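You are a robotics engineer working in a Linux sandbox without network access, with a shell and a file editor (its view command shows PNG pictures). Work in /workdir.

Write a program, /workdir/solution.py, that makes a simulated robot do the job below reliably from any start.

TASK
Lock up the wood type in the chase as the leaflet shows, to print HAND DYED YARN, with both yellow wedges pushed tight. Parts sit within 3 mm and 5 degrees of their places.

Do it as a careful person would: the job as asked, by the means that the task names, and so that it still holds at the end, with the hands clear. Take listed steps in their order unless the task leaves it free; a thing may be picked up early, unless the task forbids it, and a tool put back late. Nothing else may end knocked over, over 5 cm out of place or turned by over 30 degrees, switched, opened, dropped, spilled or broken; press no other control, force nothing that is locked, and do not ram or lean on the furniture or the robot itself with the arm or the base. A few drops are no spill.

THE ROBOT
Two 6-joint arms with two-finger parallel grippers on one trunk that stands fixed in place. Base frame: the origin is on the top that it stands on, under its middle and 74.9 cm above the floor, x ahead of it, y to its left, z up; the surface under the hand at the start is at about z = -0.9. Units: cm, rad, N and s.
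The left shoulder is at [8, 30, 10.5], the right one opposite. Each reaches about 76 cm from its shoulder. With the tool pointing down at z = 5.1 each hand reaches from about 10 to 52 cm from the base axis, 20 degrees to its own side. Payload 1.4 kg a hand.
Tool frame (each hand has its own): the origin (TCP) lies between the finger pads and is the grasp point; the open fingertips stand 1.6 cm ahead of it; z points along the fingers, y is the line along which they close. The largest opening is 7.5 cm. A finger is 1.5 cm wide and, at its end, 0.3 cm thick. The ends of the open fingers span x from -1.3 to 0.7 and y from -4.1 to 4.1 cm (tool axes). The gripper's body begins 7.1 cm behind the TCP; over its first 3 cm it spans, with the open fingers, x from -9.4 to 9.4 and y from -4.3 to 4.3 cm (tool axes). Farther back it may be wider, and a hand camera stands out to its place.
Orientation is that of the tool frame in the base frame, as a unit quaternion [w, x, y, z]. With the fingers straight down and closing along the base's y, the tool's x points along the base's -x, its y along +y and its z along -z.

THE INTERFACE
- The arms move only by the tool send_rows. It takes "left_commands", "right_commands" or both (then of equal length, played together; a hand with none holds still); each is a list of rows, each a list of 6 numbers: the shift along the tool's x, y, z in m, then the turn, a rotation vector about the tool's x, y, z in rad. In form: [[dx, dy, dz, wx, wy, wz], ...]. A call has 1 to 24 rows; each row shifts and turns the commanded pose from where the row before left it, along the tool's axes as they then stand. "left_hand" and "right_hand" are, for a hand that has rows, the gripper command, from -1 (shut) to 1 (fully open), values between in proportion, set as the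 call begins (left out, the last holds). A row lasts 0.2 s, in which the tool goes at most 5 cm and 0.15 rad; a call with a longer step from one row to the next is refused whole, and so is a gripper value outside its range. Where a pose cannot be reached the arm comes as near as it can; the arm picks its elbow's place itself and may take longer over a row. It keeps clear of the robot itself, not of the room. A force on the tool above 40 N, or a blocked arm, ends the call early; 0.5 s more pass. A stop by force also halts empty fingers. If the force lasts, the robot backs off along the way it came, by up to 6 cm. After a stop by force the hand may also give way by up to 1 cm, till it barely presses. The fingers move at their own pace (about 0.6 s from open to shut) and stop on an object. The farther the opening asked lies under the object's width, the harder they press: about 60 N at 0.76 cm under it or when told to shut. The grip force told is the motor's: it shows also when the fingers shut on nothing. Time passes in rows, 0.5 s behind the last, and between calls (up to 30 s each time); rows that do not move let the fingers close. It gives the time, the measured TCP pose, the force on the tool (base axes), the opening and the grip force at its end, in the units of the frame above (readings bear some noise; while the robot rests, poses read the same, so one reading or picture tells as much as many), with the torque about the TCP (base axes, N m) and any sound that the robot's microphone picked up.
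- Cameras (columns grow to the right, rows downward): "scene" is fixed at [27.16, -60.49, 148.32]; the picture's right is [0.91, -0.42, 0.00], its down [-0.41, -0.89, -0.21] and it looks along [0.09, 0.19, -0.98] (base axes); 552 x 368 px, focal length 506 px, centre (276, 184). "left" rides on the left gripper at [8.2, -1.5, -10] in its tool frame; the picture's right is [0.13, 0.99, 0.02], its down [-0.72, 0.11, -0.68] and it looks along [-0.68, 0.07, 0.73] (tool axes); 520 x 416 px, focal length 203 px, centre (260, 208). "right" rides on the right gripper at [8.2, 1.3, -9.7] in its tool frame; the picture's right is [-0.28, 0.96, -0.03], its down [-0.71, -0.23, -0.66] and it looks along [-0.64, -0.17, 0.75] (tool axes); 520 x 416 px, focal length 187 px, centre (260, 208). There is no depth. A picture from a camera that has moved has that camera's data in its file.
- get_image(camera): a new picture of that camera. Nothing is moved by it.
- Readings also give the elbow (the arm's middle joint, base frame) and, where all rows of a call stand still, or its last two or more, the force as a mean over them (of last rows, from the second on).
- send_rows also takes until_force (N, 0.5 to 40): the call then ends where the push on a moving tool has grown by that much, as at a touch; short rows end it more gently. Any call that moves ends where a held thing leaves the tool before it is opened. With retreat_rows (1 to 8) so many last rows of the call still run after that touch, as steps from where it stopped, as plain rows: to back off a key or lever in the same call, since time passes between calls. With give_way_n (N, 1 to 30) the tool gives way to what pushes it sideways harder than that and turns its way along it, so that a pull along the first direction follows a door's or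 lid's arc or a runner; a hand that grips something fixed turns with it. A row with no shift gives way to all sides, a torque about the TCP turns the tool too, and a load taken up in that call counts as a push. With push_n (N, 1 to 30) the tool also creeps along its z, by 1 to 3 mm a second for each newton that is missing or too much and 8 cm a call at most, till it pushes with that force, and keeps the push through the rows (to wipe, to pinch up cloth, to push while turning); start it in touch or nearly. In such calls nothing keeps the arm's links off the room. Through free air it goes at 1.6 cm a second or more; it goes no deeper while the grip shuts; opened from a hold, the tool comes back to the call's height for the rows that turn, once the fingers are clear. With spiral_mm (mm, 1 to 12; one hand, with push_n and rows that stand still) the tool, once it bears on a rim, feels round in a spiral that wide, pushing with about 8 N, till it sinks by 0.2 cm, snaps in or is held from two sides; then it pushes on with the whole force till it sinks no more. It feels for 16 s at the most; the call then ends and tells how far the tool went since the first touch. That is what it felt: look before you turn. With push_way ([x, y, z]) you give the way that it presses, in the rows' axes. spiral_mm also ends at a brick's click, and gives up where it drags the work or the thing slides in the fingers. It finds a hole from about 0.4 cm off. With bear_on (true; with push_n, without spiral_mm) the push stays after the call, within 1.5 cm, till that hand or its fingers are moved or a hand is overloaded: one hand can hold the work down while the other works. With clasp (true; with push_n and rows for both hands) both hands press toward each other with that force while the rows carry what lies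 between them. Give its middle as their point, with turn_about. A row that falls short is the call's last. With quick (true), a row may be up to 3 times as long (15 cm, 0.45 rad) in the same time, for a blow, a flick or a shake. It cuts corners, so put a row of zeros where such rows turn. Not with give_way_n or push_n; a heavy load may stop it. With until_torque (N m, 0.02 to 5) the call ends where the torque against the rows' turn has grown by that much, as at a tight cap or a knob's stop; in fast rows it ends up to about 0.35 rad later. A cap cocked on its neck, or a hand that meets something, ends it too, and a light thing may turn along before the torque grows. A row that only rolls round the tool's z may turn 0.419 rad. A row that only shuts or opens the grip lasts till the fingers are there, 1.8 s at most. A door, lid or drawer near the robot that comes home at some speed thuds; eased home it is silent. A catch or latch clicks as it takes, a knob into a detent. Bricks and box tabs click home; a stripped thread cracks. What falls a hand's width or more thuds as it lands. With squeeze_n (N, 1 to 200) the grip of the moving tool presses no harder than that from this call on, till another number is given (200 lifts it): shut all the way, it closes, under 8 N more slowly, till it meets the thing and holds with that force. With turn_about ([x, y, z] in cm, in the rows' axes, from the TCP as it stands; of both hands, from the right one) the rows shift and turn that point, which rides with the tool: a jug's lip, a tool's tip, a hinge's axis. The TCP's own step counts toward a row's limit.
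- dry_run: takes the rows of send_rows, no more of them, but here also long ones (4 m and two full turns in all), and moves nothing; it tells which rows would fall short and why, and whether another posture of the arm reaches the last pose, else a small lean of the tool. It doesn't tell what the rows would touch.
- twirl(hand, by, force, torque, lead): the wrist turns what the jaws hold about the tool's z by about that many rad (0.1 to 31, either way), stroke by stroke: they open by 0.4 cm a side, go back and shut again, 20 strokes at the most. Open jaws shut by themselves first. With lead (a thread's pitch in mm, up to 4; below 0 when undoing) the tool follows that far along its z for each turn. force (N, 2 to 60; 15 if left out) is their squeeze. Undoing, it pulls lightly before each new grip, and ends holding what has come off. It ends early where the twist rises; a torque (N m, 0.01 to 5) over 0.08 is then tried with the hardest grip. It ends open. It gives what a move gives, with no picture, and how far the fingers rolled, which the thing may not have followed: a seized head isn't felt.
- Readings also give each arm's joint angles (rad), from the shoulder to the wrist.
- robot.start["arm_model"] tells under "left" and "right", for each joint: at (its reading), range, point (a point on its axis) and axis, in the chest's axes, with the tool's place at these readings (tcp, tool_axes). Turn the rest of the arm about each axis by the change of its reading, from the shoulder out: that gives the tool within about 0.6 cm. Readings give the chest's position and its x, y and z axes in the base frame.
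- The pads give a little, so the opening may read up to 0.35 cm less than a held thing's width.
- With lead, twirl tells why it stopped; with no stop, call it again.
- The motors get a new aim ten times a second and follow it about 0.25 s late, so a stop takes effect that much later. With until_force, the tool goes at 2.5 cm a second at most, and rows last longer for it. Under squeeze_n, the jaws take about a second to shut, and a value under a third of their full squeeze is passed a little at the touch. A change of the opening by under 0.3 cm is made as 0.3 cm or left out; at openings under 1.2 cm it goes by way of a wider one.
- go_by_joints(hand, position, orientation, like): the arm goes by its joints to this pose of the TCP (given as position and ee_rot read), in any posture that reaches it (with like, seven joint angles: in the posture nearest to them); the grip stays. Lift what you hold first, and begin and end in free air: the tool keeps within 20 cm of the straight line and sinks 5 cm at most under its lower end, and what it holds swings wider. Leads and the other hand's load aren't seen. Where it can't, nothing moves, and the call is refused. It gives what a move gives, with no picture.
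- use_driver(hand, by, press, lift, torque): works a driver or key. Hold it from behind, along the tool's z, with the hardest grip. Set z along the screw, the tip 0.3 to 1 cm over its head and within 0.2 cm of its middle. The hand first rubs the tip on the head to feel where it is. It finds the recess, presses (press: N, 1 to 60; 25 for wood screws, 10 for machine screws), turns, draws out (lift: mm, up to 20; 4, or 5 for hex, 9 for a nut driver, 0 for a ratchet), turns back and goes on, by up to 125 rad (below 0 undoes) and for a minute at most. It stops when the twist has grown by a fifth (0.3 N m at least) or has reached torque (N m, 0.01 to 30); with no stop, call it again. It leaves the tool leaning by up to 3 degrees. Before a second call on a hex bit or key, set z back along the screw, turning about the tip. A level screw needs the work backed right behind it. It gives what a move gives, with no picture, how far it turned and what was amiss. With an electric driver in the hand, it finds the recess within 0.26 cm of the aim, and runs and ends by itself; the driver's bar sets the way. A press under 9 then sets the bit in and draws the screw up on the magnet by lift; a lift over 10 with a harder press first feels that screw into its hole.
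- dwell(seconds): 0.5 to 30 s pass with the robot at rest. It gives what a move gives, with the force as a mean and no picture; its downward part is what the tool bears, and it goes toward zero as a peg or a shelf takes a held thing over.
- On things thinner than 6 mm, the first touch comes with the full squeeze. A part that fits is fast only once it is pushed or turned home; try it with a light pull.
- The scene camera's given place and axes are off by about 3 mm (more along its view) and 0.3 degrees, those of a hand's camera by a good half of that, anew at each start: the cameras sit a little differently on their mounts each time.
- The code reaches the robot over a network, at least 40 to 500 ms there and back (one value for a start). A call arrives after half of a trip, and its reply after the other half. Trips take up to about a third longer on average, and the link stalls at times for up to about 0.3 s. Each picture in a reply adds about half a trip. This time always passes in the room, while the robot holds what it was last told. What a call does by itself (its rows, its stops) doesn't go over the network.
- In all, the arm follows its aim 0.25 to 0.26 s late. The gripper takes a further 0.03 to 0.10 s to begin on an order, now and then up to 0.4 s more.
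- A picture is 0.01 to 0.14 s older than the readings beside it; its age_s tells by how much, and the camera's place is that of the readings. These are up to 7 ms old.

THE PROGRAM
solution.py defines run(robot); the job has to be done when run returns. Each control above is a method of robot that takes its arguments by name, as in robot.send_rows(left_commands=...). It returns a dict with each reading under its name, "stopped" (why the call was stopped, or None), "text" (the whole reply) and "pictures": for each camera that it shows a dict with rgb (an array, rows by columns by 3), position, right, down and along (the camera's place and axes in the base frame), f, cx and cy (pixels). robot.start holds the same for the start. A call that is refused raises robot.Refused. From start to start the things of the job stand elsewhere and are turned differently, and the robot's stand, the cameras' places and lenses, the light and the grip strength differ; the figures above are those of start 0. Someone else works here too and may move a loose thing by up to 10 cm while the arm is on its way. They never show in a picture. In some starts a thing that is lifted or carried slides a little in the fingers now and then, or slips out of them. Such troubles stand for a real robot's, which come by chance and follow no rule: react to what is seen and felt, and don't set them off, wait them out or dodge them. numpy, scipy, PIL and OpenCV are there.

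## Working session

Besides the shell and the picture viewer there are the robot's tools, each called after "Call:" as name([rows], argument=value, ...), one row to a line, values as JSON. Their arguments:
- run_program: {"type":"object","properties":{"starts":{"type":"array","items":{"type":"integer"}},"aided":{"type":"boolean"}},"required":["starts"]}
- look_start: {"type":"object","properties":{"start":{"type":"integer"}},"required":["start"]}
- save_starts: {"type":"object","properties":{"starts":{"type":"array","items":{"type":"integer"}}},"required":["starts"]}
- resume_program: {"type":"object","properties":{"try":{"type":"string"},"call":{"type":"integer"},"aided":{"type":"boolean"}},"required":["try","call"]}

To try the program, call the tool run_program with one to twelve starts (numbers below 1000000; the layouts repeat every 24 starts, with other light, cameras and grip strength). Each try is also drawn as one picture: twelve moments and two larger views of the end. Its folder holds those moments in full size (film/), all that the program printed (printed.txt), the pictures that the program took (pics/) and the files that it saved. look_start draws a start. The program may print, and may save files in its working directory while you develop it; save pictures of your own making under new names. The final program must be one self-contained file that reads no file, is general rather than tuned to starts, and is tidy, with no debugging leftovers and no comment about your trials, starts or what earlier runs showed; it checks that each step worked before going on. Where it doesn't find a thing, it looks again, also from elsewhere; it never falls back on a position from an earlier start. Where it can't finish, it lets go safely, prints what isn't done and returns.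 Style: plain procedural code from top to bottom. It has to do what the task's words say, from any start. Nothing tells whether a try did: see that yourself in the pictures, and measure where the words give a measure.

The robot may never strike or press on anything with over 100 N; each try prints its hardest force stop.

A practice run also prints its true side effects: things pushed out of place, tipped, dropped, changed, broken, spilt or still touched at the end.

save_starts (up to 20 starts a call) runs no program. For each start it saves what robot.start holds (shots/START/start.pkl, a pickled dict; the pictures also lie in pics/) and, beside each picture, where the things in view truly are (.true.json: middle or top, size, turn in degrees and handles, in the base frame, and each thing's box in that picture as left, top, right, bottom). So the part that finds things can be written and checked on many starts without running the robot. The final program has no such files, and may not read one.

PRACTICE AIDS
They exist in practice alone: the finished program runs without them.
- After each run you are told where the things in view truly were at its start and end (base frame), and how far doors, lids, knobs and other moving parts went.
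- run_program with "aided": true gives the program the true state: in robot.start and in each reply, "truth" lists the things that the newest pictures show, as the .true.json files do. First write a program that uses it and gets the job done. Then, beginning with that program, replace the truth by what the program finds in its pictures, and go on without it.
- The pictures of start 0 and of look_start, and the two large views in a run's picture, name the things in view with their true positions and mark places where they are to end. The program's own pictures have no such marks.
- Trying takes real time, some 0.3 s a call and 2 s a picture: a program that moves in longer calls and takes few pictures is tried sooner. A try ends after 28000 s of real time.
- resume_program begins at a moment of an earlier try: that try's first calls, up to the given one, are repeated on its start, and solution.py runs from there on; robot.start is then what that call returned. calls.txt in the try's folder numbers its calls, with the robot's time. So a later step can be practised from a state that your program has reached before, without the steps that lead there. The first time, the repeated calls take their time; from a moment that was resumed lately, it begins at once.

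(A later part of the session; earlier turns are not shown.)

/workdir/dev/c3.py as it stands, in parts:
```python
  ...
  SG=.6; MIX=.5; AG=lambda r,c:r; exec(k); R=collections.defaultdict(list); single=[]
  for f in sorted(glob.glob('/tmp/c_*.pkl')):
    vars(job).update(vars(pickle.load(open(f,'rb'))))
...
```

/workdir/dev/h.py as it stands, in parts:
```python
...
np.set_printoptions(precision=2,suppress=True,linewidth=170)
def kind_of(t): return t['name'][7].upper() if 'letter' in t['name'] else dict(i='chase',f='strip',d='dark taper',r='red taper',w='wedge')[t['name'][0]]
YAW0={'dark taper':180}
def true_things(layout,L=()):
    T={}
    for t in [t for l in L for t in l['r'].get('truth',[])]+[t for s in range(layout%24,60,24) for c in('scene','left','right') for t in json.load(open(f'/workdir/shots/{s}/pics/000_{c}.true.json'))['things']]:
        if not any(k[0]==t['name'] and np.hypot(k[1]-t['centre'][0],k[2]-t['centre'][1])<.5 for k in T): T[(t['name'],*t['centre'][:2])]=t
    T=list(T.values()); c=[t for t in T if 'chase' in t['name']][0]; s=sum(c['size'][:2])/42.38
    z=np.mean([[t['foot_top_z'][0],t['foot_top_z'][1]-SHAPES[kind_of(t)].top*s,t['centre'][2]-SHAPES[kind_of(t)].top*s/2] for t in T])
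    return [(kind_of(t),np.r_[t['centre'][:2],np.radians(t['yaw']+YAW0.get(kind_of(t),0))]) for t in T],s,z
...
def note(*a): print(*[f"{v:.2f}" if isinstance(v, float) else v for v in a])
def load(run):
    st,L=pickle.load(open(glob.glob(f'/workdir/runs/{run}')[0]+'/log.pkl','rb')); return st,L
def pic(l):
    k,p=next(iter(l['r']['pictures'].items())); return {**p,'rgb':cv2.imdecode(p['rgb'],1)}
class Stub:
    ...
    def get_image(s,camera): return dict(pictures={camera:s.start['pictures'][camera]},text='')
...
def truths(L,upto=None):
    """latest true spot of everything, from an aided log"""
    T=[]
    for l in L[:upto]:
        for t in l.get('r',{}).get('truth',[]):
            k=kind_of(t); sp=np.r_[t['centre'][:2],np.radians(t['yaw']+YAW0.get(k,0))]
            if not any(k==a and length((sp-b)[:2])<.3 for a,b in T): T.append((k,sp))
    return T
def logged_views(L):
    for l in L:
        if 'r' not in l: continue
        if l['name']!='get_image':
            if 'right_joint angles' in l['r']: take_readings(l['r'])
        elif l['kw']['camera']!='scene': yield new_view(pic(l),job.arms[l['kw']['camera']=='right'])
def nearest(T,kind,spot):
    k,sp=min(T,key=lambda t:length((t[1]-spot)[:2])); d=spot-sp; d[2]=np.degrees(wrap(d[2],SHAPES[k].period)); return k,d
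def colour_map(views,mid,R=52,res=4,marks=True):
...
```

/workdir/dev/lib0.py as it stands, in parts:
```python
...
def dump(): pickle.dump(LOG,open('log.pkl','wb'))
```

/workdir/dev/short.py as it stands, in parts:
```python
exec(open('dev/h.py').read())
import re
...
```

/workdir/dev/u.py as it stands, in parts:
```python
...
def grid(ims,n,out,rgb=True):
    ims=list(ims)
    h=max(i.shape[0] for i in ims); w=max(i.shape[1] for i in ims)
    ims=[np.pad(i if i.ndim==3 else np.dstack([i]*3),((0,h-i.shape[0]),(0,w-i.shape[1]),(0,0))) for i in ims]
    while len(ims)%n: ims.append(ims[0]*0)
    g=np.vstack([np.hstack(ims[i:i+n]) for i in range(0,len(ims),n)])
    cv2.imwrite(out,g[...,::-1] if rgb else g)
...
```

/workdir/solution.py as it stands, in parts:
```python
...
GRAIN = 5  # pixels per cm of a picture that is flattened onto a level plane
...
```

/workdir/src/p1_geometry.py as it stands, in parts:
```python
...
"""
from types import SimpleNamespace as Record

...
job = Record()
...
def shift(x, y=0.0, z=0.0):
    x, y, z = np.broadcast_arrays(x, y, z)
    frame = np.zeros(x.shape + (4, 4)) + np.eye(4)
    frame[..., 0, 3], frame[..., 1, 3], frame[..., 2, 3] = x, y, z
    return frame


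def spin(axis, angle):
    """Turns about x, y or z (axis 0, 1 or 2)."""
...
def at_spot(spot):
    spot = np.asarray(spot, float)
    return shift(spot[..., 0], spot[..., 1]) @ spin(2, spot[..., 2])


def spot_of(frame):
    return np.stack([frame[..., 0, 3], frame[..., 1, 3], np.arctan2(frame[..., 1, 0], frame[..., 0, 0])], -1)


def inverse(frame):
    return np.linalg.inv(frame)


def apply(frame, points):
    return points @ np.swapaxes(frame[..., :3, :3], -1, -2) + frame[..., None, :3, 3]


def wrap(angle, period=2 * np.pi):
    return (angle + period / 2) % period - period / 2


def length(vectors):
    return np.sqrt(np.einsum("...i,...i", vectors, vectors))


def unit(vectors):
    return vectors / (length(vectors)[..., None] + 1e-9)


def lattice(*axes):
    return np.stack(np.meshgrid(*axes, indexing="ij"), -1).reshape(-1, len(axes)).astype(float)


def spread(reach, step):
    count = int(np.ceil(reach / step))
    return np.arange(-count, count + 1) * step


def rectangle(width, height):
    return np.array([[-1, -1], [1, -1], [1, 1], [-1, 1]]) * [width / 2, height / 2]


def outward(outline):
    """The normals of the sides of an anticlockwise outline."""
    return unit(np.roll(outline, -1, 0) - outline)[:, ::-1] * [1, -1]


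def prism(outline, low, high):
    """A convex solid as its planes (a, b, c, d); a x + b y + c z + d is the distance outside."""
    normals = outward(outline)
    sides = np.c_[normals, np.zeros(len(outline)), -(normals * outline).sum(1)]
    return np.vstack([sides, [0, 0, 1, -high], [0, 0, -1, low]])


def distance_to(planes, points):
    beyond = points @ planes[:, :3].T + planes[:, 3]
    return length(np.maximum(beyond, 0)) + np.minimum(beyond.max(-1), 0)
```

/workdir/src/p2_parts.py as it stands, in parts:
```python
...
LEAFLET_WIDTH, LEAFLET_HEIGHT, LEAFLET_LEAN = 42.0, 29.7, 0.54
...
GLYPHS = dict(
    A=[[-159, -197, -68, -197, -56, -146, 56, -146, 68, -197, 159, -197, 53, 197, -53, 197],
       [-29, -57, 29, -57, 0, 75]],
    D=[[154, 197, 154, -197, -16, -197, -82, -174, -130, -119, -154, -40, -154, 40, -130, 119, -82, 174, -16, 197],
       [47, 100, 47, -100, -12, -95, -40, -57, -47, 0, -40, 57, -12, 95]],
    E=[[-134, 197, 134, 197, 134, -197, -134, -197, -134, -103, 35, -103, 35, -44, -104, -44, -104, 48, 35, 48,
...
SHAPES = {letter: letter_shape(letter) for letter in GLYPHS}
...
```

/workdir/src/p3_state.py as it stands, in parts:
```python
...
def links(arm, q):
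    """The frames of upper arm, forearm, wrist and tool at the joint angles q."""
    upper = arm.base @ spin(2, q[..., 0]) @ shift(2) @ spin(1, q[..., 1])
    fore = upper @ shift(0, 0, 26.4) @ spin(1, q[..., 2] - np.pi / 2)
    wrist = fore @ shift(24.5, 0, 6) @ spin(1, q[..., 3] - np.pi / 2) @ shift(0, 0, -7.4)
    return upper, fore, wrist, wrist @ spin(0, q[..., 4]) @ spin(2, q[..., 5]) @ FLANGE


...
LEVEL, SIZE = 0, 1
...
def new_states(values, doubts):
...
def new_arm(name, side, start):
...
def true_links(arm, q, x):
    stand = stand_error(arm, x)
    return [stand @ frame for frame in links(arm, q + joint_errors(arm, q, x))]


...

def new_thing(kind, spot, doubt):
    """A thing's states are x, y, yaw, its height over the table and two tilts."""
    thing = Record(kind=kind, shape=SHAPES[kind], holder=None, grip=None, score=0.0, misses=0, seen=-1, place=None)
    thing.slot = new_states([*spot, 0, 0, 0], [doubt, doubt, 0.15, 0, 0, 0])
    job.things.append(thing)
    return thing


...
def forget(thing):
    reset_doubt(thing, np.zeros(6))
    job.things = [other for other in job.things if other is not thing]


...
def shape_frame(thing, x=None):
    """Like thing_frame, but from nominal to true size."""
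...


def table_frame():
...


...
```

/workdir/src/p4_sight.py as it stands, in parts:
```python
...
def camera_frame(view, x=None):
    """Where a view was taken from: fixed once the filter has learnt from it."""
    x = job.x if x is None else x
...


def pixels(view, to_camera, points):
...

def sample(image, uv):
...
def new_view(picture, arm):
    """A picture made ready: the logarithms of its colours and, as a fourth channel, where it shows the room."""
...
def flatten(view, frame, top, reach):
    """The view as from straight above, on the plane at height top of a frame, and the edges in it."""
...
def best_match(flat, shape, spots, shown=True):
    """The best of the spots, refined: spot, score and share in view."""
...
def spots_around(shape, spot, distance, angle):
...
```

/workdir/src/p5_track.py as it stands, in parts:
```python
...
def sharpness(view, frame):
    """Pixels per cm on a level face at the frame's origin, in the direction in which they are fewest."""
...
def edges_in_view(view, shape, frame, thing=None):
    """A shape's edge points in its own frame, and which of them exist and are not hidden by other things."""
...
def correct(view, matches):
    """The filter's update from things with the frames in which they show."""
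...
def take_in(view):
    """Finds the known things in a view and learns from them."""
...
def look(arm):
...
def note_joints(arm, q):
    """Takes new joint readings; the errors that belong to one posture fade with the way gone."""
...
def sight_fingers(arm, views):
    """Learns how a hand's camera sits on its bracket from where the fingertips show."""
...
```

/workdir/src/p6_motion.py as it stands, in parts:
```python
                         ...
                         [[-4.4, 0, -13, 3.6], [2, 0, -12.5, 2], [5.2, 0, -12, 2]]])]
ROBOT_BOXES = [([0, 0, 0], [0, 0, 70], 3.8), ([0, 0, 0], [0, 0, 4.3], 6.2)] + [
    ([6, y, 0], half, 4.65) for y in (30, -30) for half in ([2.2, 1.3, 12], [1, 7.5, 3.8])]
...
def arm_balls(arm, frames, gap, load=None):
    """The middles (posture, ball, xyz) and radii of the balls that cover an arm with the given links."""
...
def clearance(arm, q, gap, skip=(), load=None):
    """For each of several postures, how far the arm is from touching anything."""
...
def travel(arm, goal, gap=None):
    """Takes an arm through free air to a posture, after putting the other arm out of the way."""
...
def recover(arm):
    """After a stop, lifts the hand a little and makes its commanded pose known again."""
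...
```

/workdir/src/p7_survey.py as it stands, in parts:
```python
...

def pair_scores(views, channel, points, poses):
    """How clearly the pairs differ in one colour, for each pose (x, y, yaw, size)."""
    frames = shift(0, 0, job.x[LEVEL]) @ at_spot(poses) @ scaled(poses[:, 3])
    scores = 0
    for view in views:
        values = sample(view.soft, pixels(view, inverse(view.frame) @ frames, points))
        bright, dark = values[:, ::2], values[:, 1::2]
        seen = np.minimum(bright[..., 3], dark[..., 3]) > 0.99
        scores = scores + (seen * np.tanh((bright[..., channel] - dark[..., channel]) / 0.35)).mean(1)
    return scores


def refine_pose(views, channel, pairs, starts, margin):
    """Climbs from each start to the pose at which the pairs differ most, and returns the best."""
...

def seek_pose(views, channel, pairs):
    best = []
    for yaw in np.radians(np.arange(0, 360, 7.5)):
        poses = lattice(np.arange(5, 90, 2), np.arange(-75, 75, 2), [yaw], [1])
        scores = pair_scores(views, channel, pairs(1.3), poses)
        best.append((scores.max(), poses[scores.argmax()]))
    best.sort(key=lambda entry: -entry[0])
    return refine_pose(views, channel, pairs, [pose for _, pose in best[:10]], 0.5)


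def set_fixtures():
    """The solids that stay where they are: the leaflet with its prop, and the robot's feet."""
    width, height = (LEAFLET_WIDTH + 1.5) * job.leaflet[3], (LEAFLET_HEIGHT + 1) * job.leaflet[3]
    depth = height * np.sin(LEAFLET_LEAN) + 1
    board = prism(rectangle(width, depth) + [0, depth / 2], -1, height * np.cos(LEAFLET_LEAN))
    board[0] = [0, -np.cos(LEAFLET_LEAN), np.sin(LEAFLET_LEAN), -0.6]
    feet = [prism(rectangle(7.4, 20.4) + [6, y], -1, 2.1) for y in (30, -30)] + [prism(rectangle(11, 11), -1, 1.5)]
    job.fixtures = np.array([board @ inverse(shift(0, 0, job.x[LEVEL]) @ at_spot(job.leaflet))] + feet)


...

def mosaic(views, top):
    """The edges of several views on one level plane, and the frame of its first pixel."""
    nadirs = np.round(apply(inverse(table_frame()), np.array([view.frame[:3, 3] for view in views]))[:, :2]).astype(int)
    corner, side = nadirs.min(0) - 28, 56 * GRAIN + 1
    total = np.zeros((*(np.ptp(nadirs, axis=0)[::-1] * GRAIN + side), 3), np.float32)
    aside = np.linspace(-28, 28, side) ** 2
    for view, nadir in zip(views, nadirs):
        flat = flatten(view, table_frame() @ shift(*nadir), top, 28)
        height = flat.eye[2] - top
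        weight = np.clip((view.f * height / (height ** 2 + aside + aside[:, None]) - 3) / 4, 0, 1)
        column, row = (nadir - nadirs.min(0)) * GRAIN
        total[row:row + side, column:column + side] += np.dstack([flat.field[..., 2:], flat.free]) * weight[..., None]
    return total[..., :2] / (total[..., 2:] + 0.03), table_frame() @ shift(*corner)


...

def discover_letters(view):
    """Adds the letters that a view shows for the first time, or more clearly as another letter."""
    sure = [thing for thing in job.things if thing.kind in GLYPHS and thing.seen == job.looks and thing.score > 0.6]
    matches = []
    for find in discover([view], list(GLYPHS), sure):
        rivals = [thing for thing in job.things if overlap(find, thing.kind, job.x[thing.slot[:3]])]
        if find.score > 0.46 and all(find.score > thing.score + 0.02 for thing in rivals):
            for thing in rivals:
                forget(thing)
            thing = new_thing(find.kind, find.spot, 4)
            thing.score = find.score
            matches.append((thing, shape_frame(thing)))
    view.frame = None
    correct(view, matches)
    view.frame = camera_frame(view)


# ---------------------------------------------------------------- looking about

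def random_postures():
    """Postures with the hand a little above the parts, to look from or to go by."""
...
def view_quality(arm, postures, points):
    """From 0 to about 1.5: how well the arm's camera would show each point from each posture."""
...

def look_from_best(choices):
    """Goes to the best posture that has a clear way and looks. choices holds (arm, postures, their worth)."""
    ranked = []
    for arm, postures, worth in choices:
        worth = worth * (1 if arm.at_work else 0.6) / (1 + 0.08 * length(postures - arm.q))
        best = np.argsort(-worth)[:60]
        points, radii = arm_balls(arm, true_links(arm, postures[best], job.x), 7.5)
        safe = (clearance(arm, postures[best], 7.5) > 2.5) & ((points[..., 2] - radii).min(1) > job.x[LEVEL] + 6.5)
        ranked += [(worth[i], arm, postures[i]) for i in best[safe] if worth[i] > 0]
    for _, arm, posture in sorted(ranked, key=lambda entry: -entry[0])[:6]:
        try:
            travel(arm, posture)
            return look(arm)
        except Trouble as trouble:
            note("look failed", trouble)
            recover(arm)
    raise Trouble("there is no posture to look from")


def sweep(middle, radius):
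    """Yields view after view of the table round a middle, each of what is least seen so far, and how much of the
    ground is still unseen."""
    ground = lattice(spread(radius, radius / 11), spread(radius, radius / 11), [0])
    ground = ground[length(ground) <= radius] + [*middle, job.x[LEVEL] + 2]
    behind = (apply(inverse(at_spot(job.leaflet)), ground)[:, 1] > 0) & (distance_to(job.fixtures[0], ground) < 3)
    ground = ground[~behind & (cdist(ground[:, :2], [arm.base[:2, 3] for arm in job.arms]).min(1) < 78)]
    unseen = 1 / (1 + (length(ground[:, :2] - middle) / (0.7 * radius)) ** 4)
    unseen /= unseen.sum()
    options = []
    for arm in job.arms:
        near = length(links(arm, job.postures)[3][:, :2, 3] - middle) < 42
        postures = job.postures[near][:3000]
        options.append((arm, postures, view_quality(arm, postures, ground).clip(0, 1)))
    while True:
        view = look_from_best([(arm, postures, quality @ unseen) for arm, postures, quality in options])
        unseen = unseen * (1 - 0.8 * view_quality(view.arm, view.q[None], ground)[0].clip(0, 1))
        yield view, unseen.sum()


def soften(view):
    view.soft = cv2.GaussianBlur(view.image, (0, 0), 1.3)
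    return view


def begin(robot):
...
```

```bash
cd /workdir && python - <<'E'
p='/workdir/src/p7_survey.py'; s=open(p).read()
a=s.index("def mosaic("); b=s.index("def discover_letters(")
s=s[:a]+'''def stands_out(colours, grain):
    """How much warmer than the table round it each pixel of a flattened picture is."""
    warmth = cv2.GaussianBlur(np.float32(colours[..., 0] - colours[..., 2]), (0, 0), 0.5 * grain)
    levels = np.uint8(np.clip(warmth * 120 + 40, 0, 255))
    return (np.float32(levels) - cv2.medianBlur(levels, 2 * int(5 * grain) + 1)) / 120


def mosaic(views, top):
    """The edges and colours of several views on one level plane, and the frame of its first pixel."""
    nadirs = np.round(apply(inverse(table_frame()), np.array([view.frame[:3, 3] for view in views]))[:, :2]).astype(int)
    corner, side = nadirs.min(0) - 30, 60 * GRAIN + 1
    total = np.zeros((*(np.ptp(nadirs, axis=0)[::-1] * GRAIN + side), 6), np.float32)
    aside = np.linspace(-30, 30, side) ** 2
    for view, nadir in zip(views, nadirs):
        flat = flatten(view, table_frame() @ shift(*nadir), top, 30)
        height = flat.eye[2] - top
        weight = np.clip((view.f * height / (height ** 2 + aside + aside[:, None]) - 2.7) / 4, 0, 1)
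        column, row = (nadir - nadirs.min(0)) * GRAIN
        total[row:row + side, column:column + side] += np.dstack([flat.field[..., 2:], flat.image]) * flat.free * weight[..., None]
    return total[..., :2] / (total[..., 5:] + 0.03), total[..., 2:5] / (total[..., 5:] + 1e-6), table_frame() @ shift(*corner)


def proposals(field, bonus, shape):
    """The spots in a mosaic at which the top face of a shape fits best."""
    edges = shape.edges[shape.edges[:, 5] > 0]
    radius = length(shape.outline).max()
    half = int(radius * GRAIN) + 1
    field = cv2.GaussianBlur(field, (0, 0), 0.8)
    best, best_yaw = np.zeros((2, field.shape[0] - 2 * half, field.shape[1] - 2 * half), np.float32)
    for yaw in np.linspace(0, shape.period, int(shape.period * radius / 0.55), endpoint=False):
        points, normals = (edges[:, [0, 2]] + 1j * edges[:, [1, 3]]).T * np.exp(1j * yaw)
        kernel = np.zeros((2 * half + 1, 2 * half + 1, 2), np.float32)
        np.add.at(kernel, tuple(np.round(np.array([points.imag, points.real]) * GRAIN + half).astype(int)),
                  np.c_[(normals ** 2).real, (normals ** 2).imag] / len(edges))
        scores = cv2.matchTemplate(field, kernel, cv2.TM_CCORR)
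        best_yaw[scores > best] = yaw
        best = np.maximum(best, scores)
    best += bonus[half:-half, half:-half] * (best > 0.05)
    rows, columns = np.nonzero((best == cv2.dilate(best, np.ones((15, 15)))) & (best > 0.17))
    spots = np.c_[(columns + half) / GRAIN, (rows + half) / GRAIN, best_yaw[rows, columns]]
    return spots[np.argsort(-best[rows, columns])]


def mean_colour(view, to_camera, points):
    values = sample(view.image, pixels(view, to_camera, points))
    return values[:, 3] @ values[:, :3] / (values[:, 3].sum() + 1e-9)


def evidence(views, kind, frame, thing=None):
    """How well the views show such a part near a frame: score, spot and the weight of the views. The latest
    views alone may decide, since the part may have come there lately."""
    shape, results = SHAPES[kind], [np.zeros(11)]
    corners = np.c_[shape.outline, np.ones(4)]
    ring = np.c_[shape.edges[:, :2] + 2 * shape.edges[:, 2:4], np.ones(len(shape.edges))]
    for view in views[::-1]:
        grain, to_camera = sharpness(view, frame), inverse(view.frame) @ frame
        if grain > 3 and sample(view.image, pixels(view, to_camera, corners))[:, 3].sum() > 1.5:
            flat = flatten(view, frame, shape.top, abs(shape.outline).max(0) + 4)
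            spot, score, share = best_match(flat, shape, spots_around(shape, 0, 0.3, 0.01),
                                            edges_in_view(view, shape, frame, thing)[1])
            colour, around = (mean_colour(view, to_camera @ at_spot(spot), points) for points in (shape.face, ring))
            results.append([max(share - 0.5, 0) * min(grain / 2 - 1.25, 2.6), score, *spot, *colour, *around])
    weights, values = np.array(results)[:, 0], np.array(results)[:, 1:]
    latest = np.clip(2.2 - np.cumsum(weights) + weights, 0, weights)
    if latest @ values[:, 0] / 2.2 - 0.15 > weights @ values[:, 0] / (weights.sum() + 0.08):
        weights = latest
    mean = weights @ values / (weights.sum() + 1e-9)
    return Record(kind=kind, score=mean[0] * weights.sum() / (weights.sum() + 0.08), weight=weights.sum(),
                  spot=spot_of(frame @ at_spot(mean[1:4])), colour=mean[4:7], around=mean[7:])


def footprint(kind, spot):
    return apply(at_spot(spot), np.c_[SHAPES[kind].outline * job.x[SIZE], np.zeros(4)])[:, :2].astype(np.float32)


def overlap(first, second):
    return cv2.intersectConvexConvex(first, second)[0] > 0.2 * min(cv2.contourArea(first), cv2.contourArea(second))


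def discover(views, kinds, known):
    """The parts of these kinds that the views show beside the known things, best first."""
    field, colours, frame = mosaic(views, np.mean([SHAPES[kind].top for kind in kinds]))
    bonus = np.clip(stands_out(colours, GRAIN), 0, 0.2) * ("wedge" in kinds)
    taken = [footprint(thing.kind, job.x[thing.slot[:3]]) for thing in known]
    finds = []
    for kind in kinds:
        frames = frame @ at_spot(proposals(field, bonus, SHAPES[kind])[:150])
        frames = frames[np.all([distance_to(planes, frames[:, :3, 3]) > 0 for planes in job.fixtures], 0)]
        frames = [near for near in frames if not any(overlap(footprint(kind, spot_of(near)), other) for other in taken)]
        for near in frames[:12 + len(views)]:
            finds.append(evidence(views, kind, near))
            if finds[-1].score > 0.25 and SHAPES[kind].period > 4:
                finds.append(evidence(views, kind, near @ spin(2, np.pi)))
    kept = []
    for find in sorted(finds, key=lambda find: -find.score):
        find.outline, find.lead = footprint(find.kind, find.spot), 1
        better = [other for other in kept if overlap(find.outline, other.outline)]
        for other in better:
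            if other.kind != find.kind or abs(wrap(other.spot[2] - find.spot[2], SHAPES[find.kind].period)) > 0.5:
                other.lead = min(other.lead, other.score - find.score)
        if find.score > 0.2 and not better:
            kept.append(find)
    return kept


'''+s[b:]
s=s.replace("overlap(find, thing.kind, job.x[thing.slot[:3]])","overlap(find.outline, footprint(thing.kind, job.x[thing.slot[:3]]))")
open(p,'w').write(s)
E
cat > dev/c5.py <<'E'
exec(open('dev/h.py').read())
R=[]
for f in sorted(glob.glob('/tmp/c_*.pkl'))[int(sys.argv[1])::2]:
    vars(job).update(vars(pickle.load(open(f,'rb')))); job.things=[t for t in job.things if t.kind=='chase' or t.kind in GLYPHS]; t0=time.time()
    for t in job.things: t.shape=SHAPES[t.kind]
    for kinds in (list('SO'),['strip','dark taper','red taper'],[k for k in SHAPES if k[0] in 'wb']):
        for e in discover(job.views,kinds,job.things):
            k,d=nearest(job.T,e.kind,e.spot); ok=k==e.kind and length(d[:2])<1 and abs(d[2])<8
            if e.kind not in 'SO' and e.score>(.45 if 'strip' in kinds else .32):
                e.im=colour_map(job.views,e.spot[:2],R=7 if 'strip' in kinds else 4,res=7 if 'strip' in kinds else 12.25,marks=False); e.run=f[f.index('start')+5:-4]; R.append(e)
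            if ok or (e.kind in 'SO' and e.score>.44) or e.score>.7: new_thing(e.kind,e.spot,.1)
pickle.dump(R,open('/tmp/R'+sys.argv[1],'wb'))
E
(python dev/c5.py 0 & python dev/c5.py 1; wait); cat > dev/c6.py <<'E'
exec(open('dev/h.py').read())
R=sorted(sum([pickle.load(open('/tmp/R%d'%i,'rb')) for i in (0,1)],[]),key=lambda e:(e.kind[0],-e.score)); ims=[]
f=lambda c:'%.0f %.0f %.0f'%(100*c[0],100*(c[0]-c[1]),100*(c[1]-c[2]))
for e in R:
    im=np.pad(e.im,((34,0),(0,6),(0,0)))
    for i,t in enumerate(['%s %s %.0f'%(e.run,e.kind.split()[-1 if e.kind[0]=='b' else 0],100*e.score),f(e.colour),f(e.colour-e.around)]): cv2.putText(im,t,(0,10+11*i),0,.36,(255,255,255) if i else (255,255,0),1,cv2.LINE_AA)
    ims.append(im)
print(len(ims)); grid(ims,17,'v/a.png')
E
python dev/c6.py
```

```text
190
```

View /workdir/v/a.png

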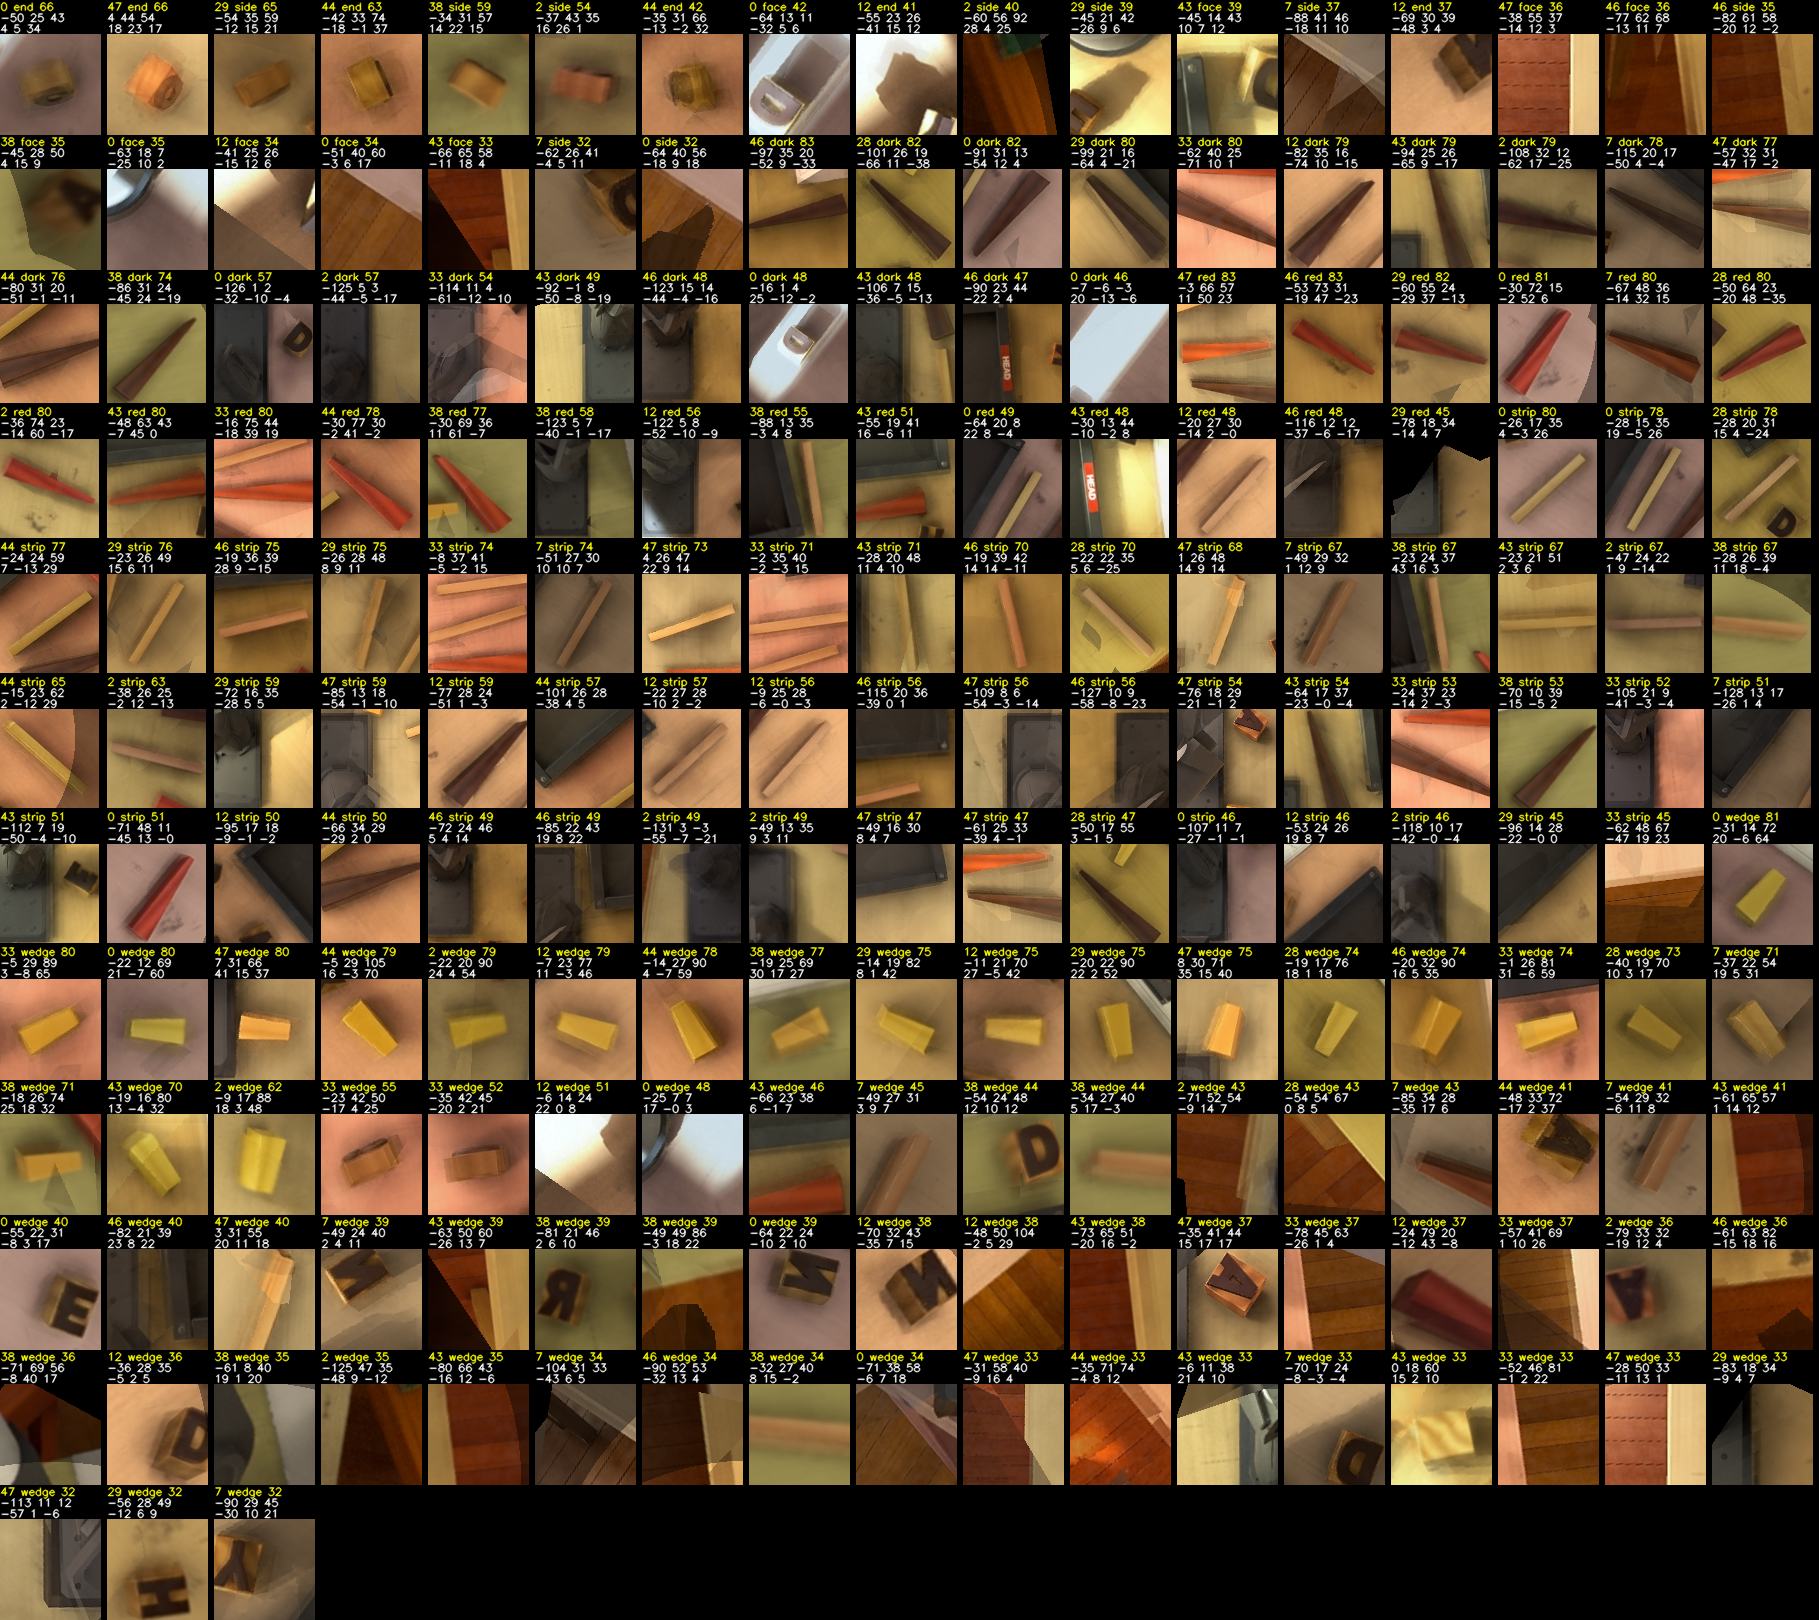

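```bash
cd /workdir && python - <<'E'
p='/workdir/src/p2_parts.py'; s=open(p).read()
s+='''
# Bounds on a part's logarithmic colour: red, red - green, green - blue, and red and red - blue against the table's.
TINTS = {"strip": [[-0.55, 0.12, 0.15, -0.12, -9], [9, 0.42, 0.7, 9, 9]],
         "dark": [[-9, 0.17, 0.05, -9, -9], [9, 0.5, 0.45, -0.3, 9]],
         "red": [[-0.9, 0.42, -9, -9, 0], [9, 9, 0.7, 9, 9]],
         "wedge": [[-0.55, -9, 0.5, 0, 0.12], [9, 0.35, 9, 9, 9]],
         "block": [[-0.7, 0.15, 0.3, -0.25, 0.15], [9, 0.5, 9, 9, 9]]}
LINES = ["DNAH", "DEYD", "NRAY"]  # the words, mirrored as type is
NEEDED = [*"".join(LINES), "strip", "strip", "dark taper", "red taper", "wedge", "wedge"]
FAMILIES = [list(GLYPHS), ["strip", "dark taper", "red taper"],
            ["wedge", "block on its face", "block on its side", "block on its end"]]
'''
open(p,'w').write(s)
p='/workdir/src/p6_motion.py'; s=open(p).read()
s=s.replace("([0, 0, 0], [0, 0, 70], 3.8)","([-1.7, 0, 0], [1.3, 0, 70], 4.2)")
open(p,'w').write(s)
p='/workdir/src/p3_state.py'; s=open(p).read()
s=s.replace("def new_thing(kind, spot, doubt):","def new_thing(kind, spot, doubt, score=0.0):").replace("score=0.0, misses","score=score, misses")
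open(p,'w').write(s)
p='/workdir/src/p7_survey.py'; s=open(p).read()
s=s.replace('''    return Record(kind=kind, score=mean[0] * weights.sum() / (weights.sum() + 0.08), weight=weights.sum(),
                  spot=spot_of(frame @ at_spot(mean[1:4])), colour=mean[4:7], around=mean[7:])
''','''    return Record(kind=kind, spot=spot_of(frame @ at_spot(mean[1:4])), weight=weights.sum(),
                  score=mean[0] * weights.sum() / (weights.sum() + 0.05) - tint_misfit(kind, mean[4:7], mean[7:]))
''').replace('''def evidence(''','''def tint_misfit(kind, colour, around):
    low, high = TINTS.get(kind.split()[0], (-9, 9))
    tint = np.r_[colour[0], -np.diff(colour), (colour - around) @ [[1, 1], [0, 0], [0, -1]]]
    return min(0.7 * abs(tint - np.clip(tint, low, high)).sum(), 0.08 if colour.min() > -0.2 else 0.25)


def evidence(''')
s=s.replace('''def footprint(kind, spot):
    return apply(at_spot(spot), np.c_[SHAPES[kind].outline * job.x[SIZE], np.zeros(4)])[:, :2].astype(np.float32)


def overlap(first, second):
    return cv2.intersectConvexConvex(first, second)[0] > 0.2 * min(cv2.contourArea(first), cv2.contourArea(second))
''','''def footprint(kind, spot, margin=0):
    outline = SHAPES[kind].outline * job.x[SIZE]
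    outline = outline + margin * (outward(outline) + np.roll(outward(outline), 1, 0))
    return apply(at_spot(spot), np.c_[outline, np.zeros(4)])[:, :2].astype(np.float32)


def overlap(first, second, share=0.2):
    return cv2.intersectConvexConvex(first, second)[0] > share * min(cv2.contourArea(first), cv2.contourArea(second))
''')
a=s.index("    taken = [footprint(thing.kind, job.x"); b=s.index("# ---------------------------------------------------------------- looking about")
s=s[:a]+'''    taken = [footprint(thing.kind, job.x[thing.slot[:3]]) for thing in known] + [np.float32(foot) for foot in FEET]
    finds = []
    for kind in kinds:
        frames = frame @ at_spot(proposals(field, bonus, SHAPES[kind])[:150])
        frames = [near for near in frames[distance_to(job.fixtures[0], frames[:, :3, 3]) > -0.5]
                  if not any(overlap(footprint(kind, spot_of(near)), other) for other in taken)]
        for near in frames[:min(8 + len(views), 30)]:
            find = evidence(views, kind, near)
            if find.score > 0.22 + 0.1 * (kind in GLYPHS):
                finds += [evidence(views, kind, at_spot(find.spot + [0, 0, turn]) @ table_frame())
                          for turn in np.arange(0, SHAPES[kind].period - 1, np.pi)]
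    kept = []
    for find in sorted(finds, key=lambda find: -find.score):
        find.outline, find.lead = footprint(find.kind, find.spot), 1
        better = [other for other in kept if overlap(find.outline, other.outline)]
        for other in better:
            if other.kind != find.kind or abs(wrap(other.spot[2] - find.spot[2], SHAPES[find.kind].period)) > 0.5:
                other.lead = min(other.lead, other.score - find.score)
        if not better:
            kept.append(find)
    for find in kept:  # shadows and the sides of other things can pass for parts
        find.score -= 0.1 * any(overlap(footprint(find.kind, find.spot, 0.5), other, 0.01) for other in taken)
        taken += [find.outline] * int(find.score > 0.45)
    return sorted(kept, key=lambda find: -find.score)


def discover_letters(view):
    """Adds the letters that a view shows for the first time, or more clearly as another letter."""
    sure = [thing for thing in job.things if thing.kind not in GLYPHS or thing.seen == job.looks and thing.score > 0.6]
    matches = []
    for find in discover([view], list(GLYPHS), sure):
        rivals = [thing for thing in job.things if overlap(find.outline, footprint(thing.kind, job.x[thing.slot[:3]]))]
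        if find.score > 0.48 and all(find.score > thing.score + 0.02 for thing in rivals):
            for thing in rivals:
                forget(thing)
            thing = new_thing(find.kind, find.spot, 4, find.score)
            matches.append((thing, shape_frame(thing)))
    view.frame = None
    correct(view, matches)
    view.frame = camera_frame(view)


def go_over(views):
    """Learns from views once more, with what is known by now."""
    now = [arm.q for arm in job.arms]
    for view in views:
        note_joints(view.arm, view.q)
        view.frame = None
        take_in(view)
    for arm, q in zip(job.arms, now):
        note_joints(arm, q)


def lacking(kind):
    return NEEDED.count(kind) - sum(thing.kind == kind for thing in job.things)


def take_stock(views, families=FAMILIES):
    """Adds the things that the views show beside the known ones. Returns the finds that want a closer look."""
    doubtful = []
    for kinds in families:
        for find in discover(views, kinds, job.things):
            wanted = lacking(find.kind) > 0
            sure = find.score > 0.52 and find.weight > 1.2 and find.lead > 0.05
            if find.score > (0.45 if wanted or find.kind not in NEEDED else 0.55) and find.weight > 0.4:
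                new_thing(find.kind, find.spot, 0.3, find.score)
                doubtful += [find] * (not sure)
            elif wanted and find.score > 0.3:
                doubtful += [find] * (sum(other.kind == find.kind for other in doubtful) < 2)
    return [find for find in doubtful if find.score > 0.45 or lacking(find.kind) > 0]


'''+s[b:]
s=s.replace('''def seek_pose(views, channel, pairs):
    best = []
    for yaw in np.radians(np.arange(0, 360, 7.5)):
        poses = lattice(np.arange(5, 90, 2), np.arange(-75, 75, 2), [yaw], [1])
''','''def seek_pose(views, channel, pairs, middle, reach):
    best = []
    for yaw in np.radians(np.arange(0, 360, 7.5)):
        poses = lattice(middle[0] + spread(reach[0], 2), middle[1] + spread(reach[1], 2), [yaw], [1])
''')
s=s.replace('''def set_fixtures():
    """The solids that stay where they are: the leaflet with its prop, and the robot's feet."""
    width, height = (LEAFLET_WIDTH + 1.5) * job.leaflet[3], (LEAFLET_HEIGHT + 1) * job.leaflet[3]
''','''FEET = [rectangle(7.4, 20.4) + [6, 30], rectangle(7.4, 20.4) + [6, -30], rectangle(9, 9)]


def set_fixtures(margin):
    """The solids that stay where they are: the leaflet with its prop, and the robot's feet."""
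    width, height = LEAFLET_WIDTH * job.leaflet[3] + 3 * margin, LEAFLET_HEIGHT * job.leaflet[3] + 2 * margin
''').replace("np.sin(LEAFLET_LEAN), -0.6]","np.sin(LEAFLET_LEAN), -margin]").replace('''    feet = [prism(rectangle(7.4, 20.4) + [6, y], -1, 2.1) for y in (30, -30)] + [prism(rectangle(11, 11), -1, 1.5)]
''','''    feet = [prism(foot, -1, 2.1) for foot in FEET]
''')
a=s.index("def look_from_best(")
s=s[:a]+'''def look_from_best(choices):
    """Goes to the best posture that has a clear way and looks. choices holds (arm, postures, their worth)."""
    ranked = []
    for arm, postures, worth in choices:
        worth = worth * (arm.side * postures[:, 0] > -1.5) * (1 if arm.at_work else 0.6) / (1 + 0.08 * length(postures - arm.q))
        best = np.argsort(-worth)[:150]
        points, radii = arm_balls(arm, true_links(arm, postures[best], job.x), 7.5)
        safe = (clearance(arm, postures[best], 7.5) > 2.5) & ((points[..., 2] - radii).min(1) > job.x[LEVEL] + 6.5)
        ranked += [(worth[i], arm, postures[i]) for i in best[safe] if worth[i] > 0]
    for _, arm, posture in sorted(ranked, key=lambda entry: -entry[0])[:18:3]:
        try:
            travel(arm, posture, 7.5)
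            return look(arm)
        except Trouble as trouble:
            note("look failed", trouble)
            recover(arm)
    return None


def look_closely(spot, views=()):
    """A close view of a spot, if there is one, from another side than the given views."""
    target = np.r_[spot[:2], job.x[LEVEL] + 2]
    earlier = np.reshape([view.frame[:3, 3] for view in views], (-1, 3))
    choices = []
    for arm in job.arms:
        eyes = (links(arm, job.postures)[3] @ arm.mount)[:, :3, 3]
        quality = view_quality(arm, job.postures, target + lattice([-3, 0, 3], [-3, 0, 3], [0])).mean(1)
        steep = unit(eyes - target)[:, 2]
        choices.append((arm, job.postures, quality * steep * cdist(eyes, earlier).min(1, initial=8)))
    return look_from_best(choices)


def sweep(middle, radius):
    """Yields view after view of the table round a middle, each of what is least seen so far. Places at which the
    scene camera shows something come first."""
    scene = new_view(job.robot.get_image(camera="scene")["pictures"]["scene"], None)
    colours = scene.image[..., :3]
    busy = length(cv2.GaussianBlur(colours, (0, 0), 1.5) - cv2.GaussianBlur(colours, (0, 0), 5))
    ground = lattice(spread(radius, radius / 14), spread(radius, radius / 14), [0])
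    ground = ground[length(ground) <= radius] + [*middle, job.x[LEVEL] + 2]
    behind = (apply(inverse(at_spot(job.leaflet)), ground)[:, 1] > 0) & (distance_to(job.fixtures[0], ground) < 1)
    ground = ground[~behind & (cdist(ground[:, :2], [arm.base[:2, 3] for arm in job.arms]).min(1) < 80)]
    busy = sample(cv2.dilate(busy, np.ones((15, 15)))[..., None], pixels(scene, inverse(scene.frame), ground))[:, 0]
    unseen = np.interp(busy, [0.1, 0.25], [0.15, 1]) / (1 + (length(ground[:, :2] - middle) / (0.85 * radius)) ** 8)
    options = []
    for arm in job.arms:
        postures = job.postures[length(links(arm, job.postures)[3][:, :2, 3] - middle) < 45][:3500]
        options.append((arm, postures, view_quality(arm, postures, ground).clip(0, 1)))
    while view := look_from_best([(arm, postures, quality @ unseen) for arm, postures, quality in options]):
        unseen = unseen * (1 - 0.8 * view_quality(view.arm, view.q[None], ground)[0].clip(0, 1))
        yield view


def begin(robot):
    job.robot, job.chance, job.looks = robot, np.random.default_rng(0), 0
    job.x, job.cov, job.things = np.zeros(0), np.zeros((0, 0)), []
    new_states([-0.45, 1], [0.5, 0.05])
    job.arms = [new_arm("left", 1, robot.start), new_arm("right", -1, robot.start)]
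    job.postures = random_postures()
    for arm in job.arms:
        arm.lens = new_view(robot.start["pictures"][arm.name], arm)
        arm.window = cv2.erode(arm.lens.image[..., 3], np.ones((31, 31)), borderValue=0)[..., None]


def find_chase(views, middle, reach):
    views = [soften(view) for view in views]
    pose = seek_pose(views, 0, chase_pairs, middle, (reach, reach))
    return refine_pose(views, 0, chase_pairs, [pose + [0, 0, k * np.pi / 2, 0] for k in range(4)], 0.5)


def survey():
    """Finds the leaflet, so as to keep clear of it, then the chase and the parts."""
    scenes = [soften(new_view(job.robot.start["pictures"]["scene"], None))]
    job.leaflet = seek_pose(scenes, 2, leaflet_pairs, (48, 0), (42, 74))
    set_fixtures(2)
    for arm in job.arms:
        park(arm)
    scenes.append(soften(new_view(job.robot.get_image(camera="scene")["pictures"]["scene"], None)))
    job.leaflet = seek_pose(scenes, 2, leaflet_pairs, (48, 0), (42, 74))
    set_fixtures(2)
    middle = find_chase(scenes, (at_spot(job.leaflet) @ shift(0, -20))[:2, 3], 20)[:2]
    note("leaflet", job.leaflet, "chase", middle)
    views, round_trip = [], sweep(middle, 55)
    for view in islice(round_trip, 20):
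        views.append(view)
        discover_letters(view)
    for arm in job.arms:
        sight_fingers(arm, [arm.lens] + [view for view in views if view.arm is arm])
    go_over(views)
    job.leaflet = refine_pose([soften(view) for view in views] + scenes, 2, leaflet_pairs, [job.leaflet], 0.4)
    set_fixtures(0.5)
    job.chase = new_thing("chase", find_chase(views[:10] + scenes, middle, 14)[:3], 0.3)
    note("leaflet", job.leaflet, "chase", job.x[job.chase.slot[:3]], job.x[:2])
    checked = []
    for attempt in range(5):
        for thing in job.things:
            if thing is not job.chase:
                forget(thing)
        doubtful = [find for find in take_stock(views) if all(length((find.spot - spot)[:2]) > 3 for spot in checked)]
        note("stock", len(views), [k for k in set(NEEDED) if lacking(k)], [(f.kind, f.spot[:2].round(), round(f.score, 2), round(f.weight, 1), round(f.lead, 2)) for f in doubtful])
        complete = all(lacking(kind) <= 0 for kind in NEEDED)
        go_over(views[-20:])
        if complete and not doubtful or attempt == 4:
            break
        for find in doubtful[:5]:
            checked.append(find.spot)
            for _ in range(2):
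                views += filter(None, [look_closely(find.spot, views)])
        views += islice(round_trip, 0 if complete else 6)
    note("things", *[f"{t.kind}:{t.score:.2f}" for t in job.things])
'''
s=s.replace('''def pair_scores(''','''def soften(view):
    return Record(frame=view.frame, f=view.f, centre=view.centre, image=cv2.GaussianBlur(view.image, (0, 0), 1.3))


def pair_scores(''').replace("sample(view.soft,","sample(view.image,").replace("    views = [soften(view) for view in views]\n","").replace("find_chase(views[:10] + scenes","find_chase(soft[:10] + scenes").replace("    job.leaflet = refine_pose([soften(view) for view in views] + scenes","    soft = [soften(view) for view in views]\n    job.leaflet = refine_pose(soft + scenes")
open(p,'w').write(s)
p='/workdir/src/p1_geometry.py'; s=open(p).read()
s=s.replace("from types import","from itertools import islice\nfrom types import")
open(p,'w').write(s)
E
cat > dev/s1.py <<'E'
# the survey on logged views
exec(open('dev/h.py').read())
park=lambda a:0; look_closely=lambda *a:None
for run in sys.argv[1:]:
    st,L=load(run); t0=time.time(); print(run)
    begin(Record(start=st,get_image=lambda camera:dict(pictures=dict(scene=pic([l for l in L if l['kw'].get('camera')=='scene'][0])))))
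    def sweep(*a):
        job.views=[]
        for v in logged_views(L): take_in(v); job.views.append(v); yield v
    ts=take_stock
    def take_stock(v):
        d=ts(v); raise StopIteration(d)
    try: survey()
    except StopIteration as e: d=e.args[0]
    take_stock=ts; go_over(job.views)
    job.T=truths(L); job.robot=None; job.true=true_things(int(run.split('start')[1]),L)[1:]
    N=[nearest(job.T,t.kind,job.x[t.slot[:3]]) for t in job.things]; off=np.median([n[1] for n in N if length(n[1][:2])<2],0)*[1,1,0]
    print(' lack',[(k,lacking(k)) for k in set(NEEDED) if lacking(k)],'doubt',*['%s %.2f/%.1f/%.2f'%(f.kind[-5:],f.score,f.weight,f.lead) for f in d])
    print('  ',*[(t.kind[-5:] if length(e[:2])>2 else f'{t.kind}={k}{(e-off).round(1)}') for t,(k,e) in zip(job.things,N) if k!=t.kind or length((e-off)*[1,1,.15])>.35 or k=='chase'],'%.3f'%(job.x[1]-job.true[0]),'%.0fs'%(time.time()-t0))
    pickle.dump(job,open(f'/tmp/j_{run}.pkl','wb'))
E
python dev/s1.py 014_start0 014_start2 016_start{28,29,33,38} >/tmp/o1 2>&1 & python dev/s1.py 014_start7 015_start12 016_start{43,44,46,47} > /tmp/o2 2>&1; wait; cat /tmp/o1 /tmp/o2 | sed 's/0\././g; s/ chase \[.*//; s/  */ /g'
```

```text
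014_start0
leaflet [57.9 -6.15 5.67 1.04]
leaflet [58.75 -5.85 5.67 1.03]
 lack [] doubt S .53/4.4/.00 D .47/2.1/.05
 chase=chase[ . . -.1] S wedge wedge s end -.001 62s
014_start2
leaflet [5.9 .85 4.56 1.09]
leaflet [5.5 .7 4.57 1.08]
 lack [('Y', 1)] doubt Y .41/3.7/.22
 chase=chase[ . -.1 .7] O taper wedge wedge side -.014 64s
016_start28
leaflet [52.45 -7. 5.41 1.1 ]
leaflet [53.15 -7.4 5.42 1.1 ]
 lack [('wedge', 1)] doubt D .77/.6/.11 S .63/3.3/.00 side .49/4.4/.12
 chase=chase[-. . -1.] D=D[ .3 .4 -.5] D=D[ .1 -.4 -.3] H=H[-.3 -.3 -.8] R=R[-.3 -.3 -.7] Y=Y[ .1 .7 -.1] N=N[ .4 .3 -.8] N=N[-.1 .4 -1.4] A=A[ . .4 -.3] S A=A[ .4 .1 -.3] red taper=red taper[-. -.5 -1.1] strip=strip[-.4 -.5 -.6] side .002 67s
016_start29
leaflet [55.25 -6. 5.39 1.05]
leaflet [55.55 -5.85 5.4 1.04]
 lack [] doubt S .53/4.8/.00
 chase=chase[-. .1 -.1] S wedge wedge side -.001 64s
016_start33
leaflet [ 54. -15.2 4.85 .96]
leaflet [ 53.6 -15.1 4.85 .96]
 lack [] doubt side .51/4.6/.04 s end .50/3.7/.01
 chase=chase[ . -. .] taper wedge wedge side s end .002 73s
016_start38
leaflet [4.25 29.45 .23 1.1 ]
leaflet [4.3 29.75 .22 1.09]
 lack [('A', 1)] doubt A .49/.4/.28 A .37/.3/.02
 chase=chase[. .1 .1] O taper wedge wedge side -.020 74s
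014_start7
leaflet [48.3 -.5 5.7 .97]
leaflet [48.5 -.4 5.7 .95]
 lack [('wedge', 1), ('strip', 1)] doubt D .76/1.0/.10 S .47/4.9/.01 strip .38/.6/1.00 strip .36/1.8/1.00 wedge .33/1.2/.05
 chase=chase[. .1 .4] O S .002 61s
015_start12
leaflet [34.15 44. .68 .97]
leaflet [34.4 44.45 .68 .96]
 lack [('red taper', 1)] doubt N .62/.6/.07 S .59/3.6/.01 strip .48/.9/.16 taper .37/2.3/.01 taper .31/.4/.16
 chase=chase[.1 . .2] O S strip wedge wedge -.001 62s
016_start43
leaflet [5. -6. 4.83 1.07]
leaflet [5.75 -6.3 4.83 1.06]
 lack [('wedge', 1)] doubt wedge .35/3.4/.02
 chase=chase[ . -. -.5] taper strip=strip[ 1.1 .7 -.4] wedge -.002 69s
016_start44
leaflet [ 57. -13.45 5.4 1.05]
leaflet [ 58.05 -12.75 5.4 1.03]
 lack [] doubt A .61/1.1/.14 strip .65/.6/.24
 chase=chase[ . -. -.4] taper strip=strip[ .3 -.2 -.5] wedge wedge s end .002 60s
016_start46
leaflet [46.65 -4.2 4.84 1.07]
leaflet [47.35 -4.35 4.83 1.06]
 lack [('wedge', 1)] doubt O .63/1.6/.02 S .54/1.6/.01
 chase=chase[-.1 . -.4] O S taper strip=strip[-.4 -.1 -.1] wedge -.005 70s
016_start47
leaflet [5.85 -4.4 4.72 1.01]
leaflet [51. -3.95 4.72 1. ]
 lack [] doubt S .49/2.7/.00
 chase=chase[. . .4] S wedge wedge s end -.000 76s
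```

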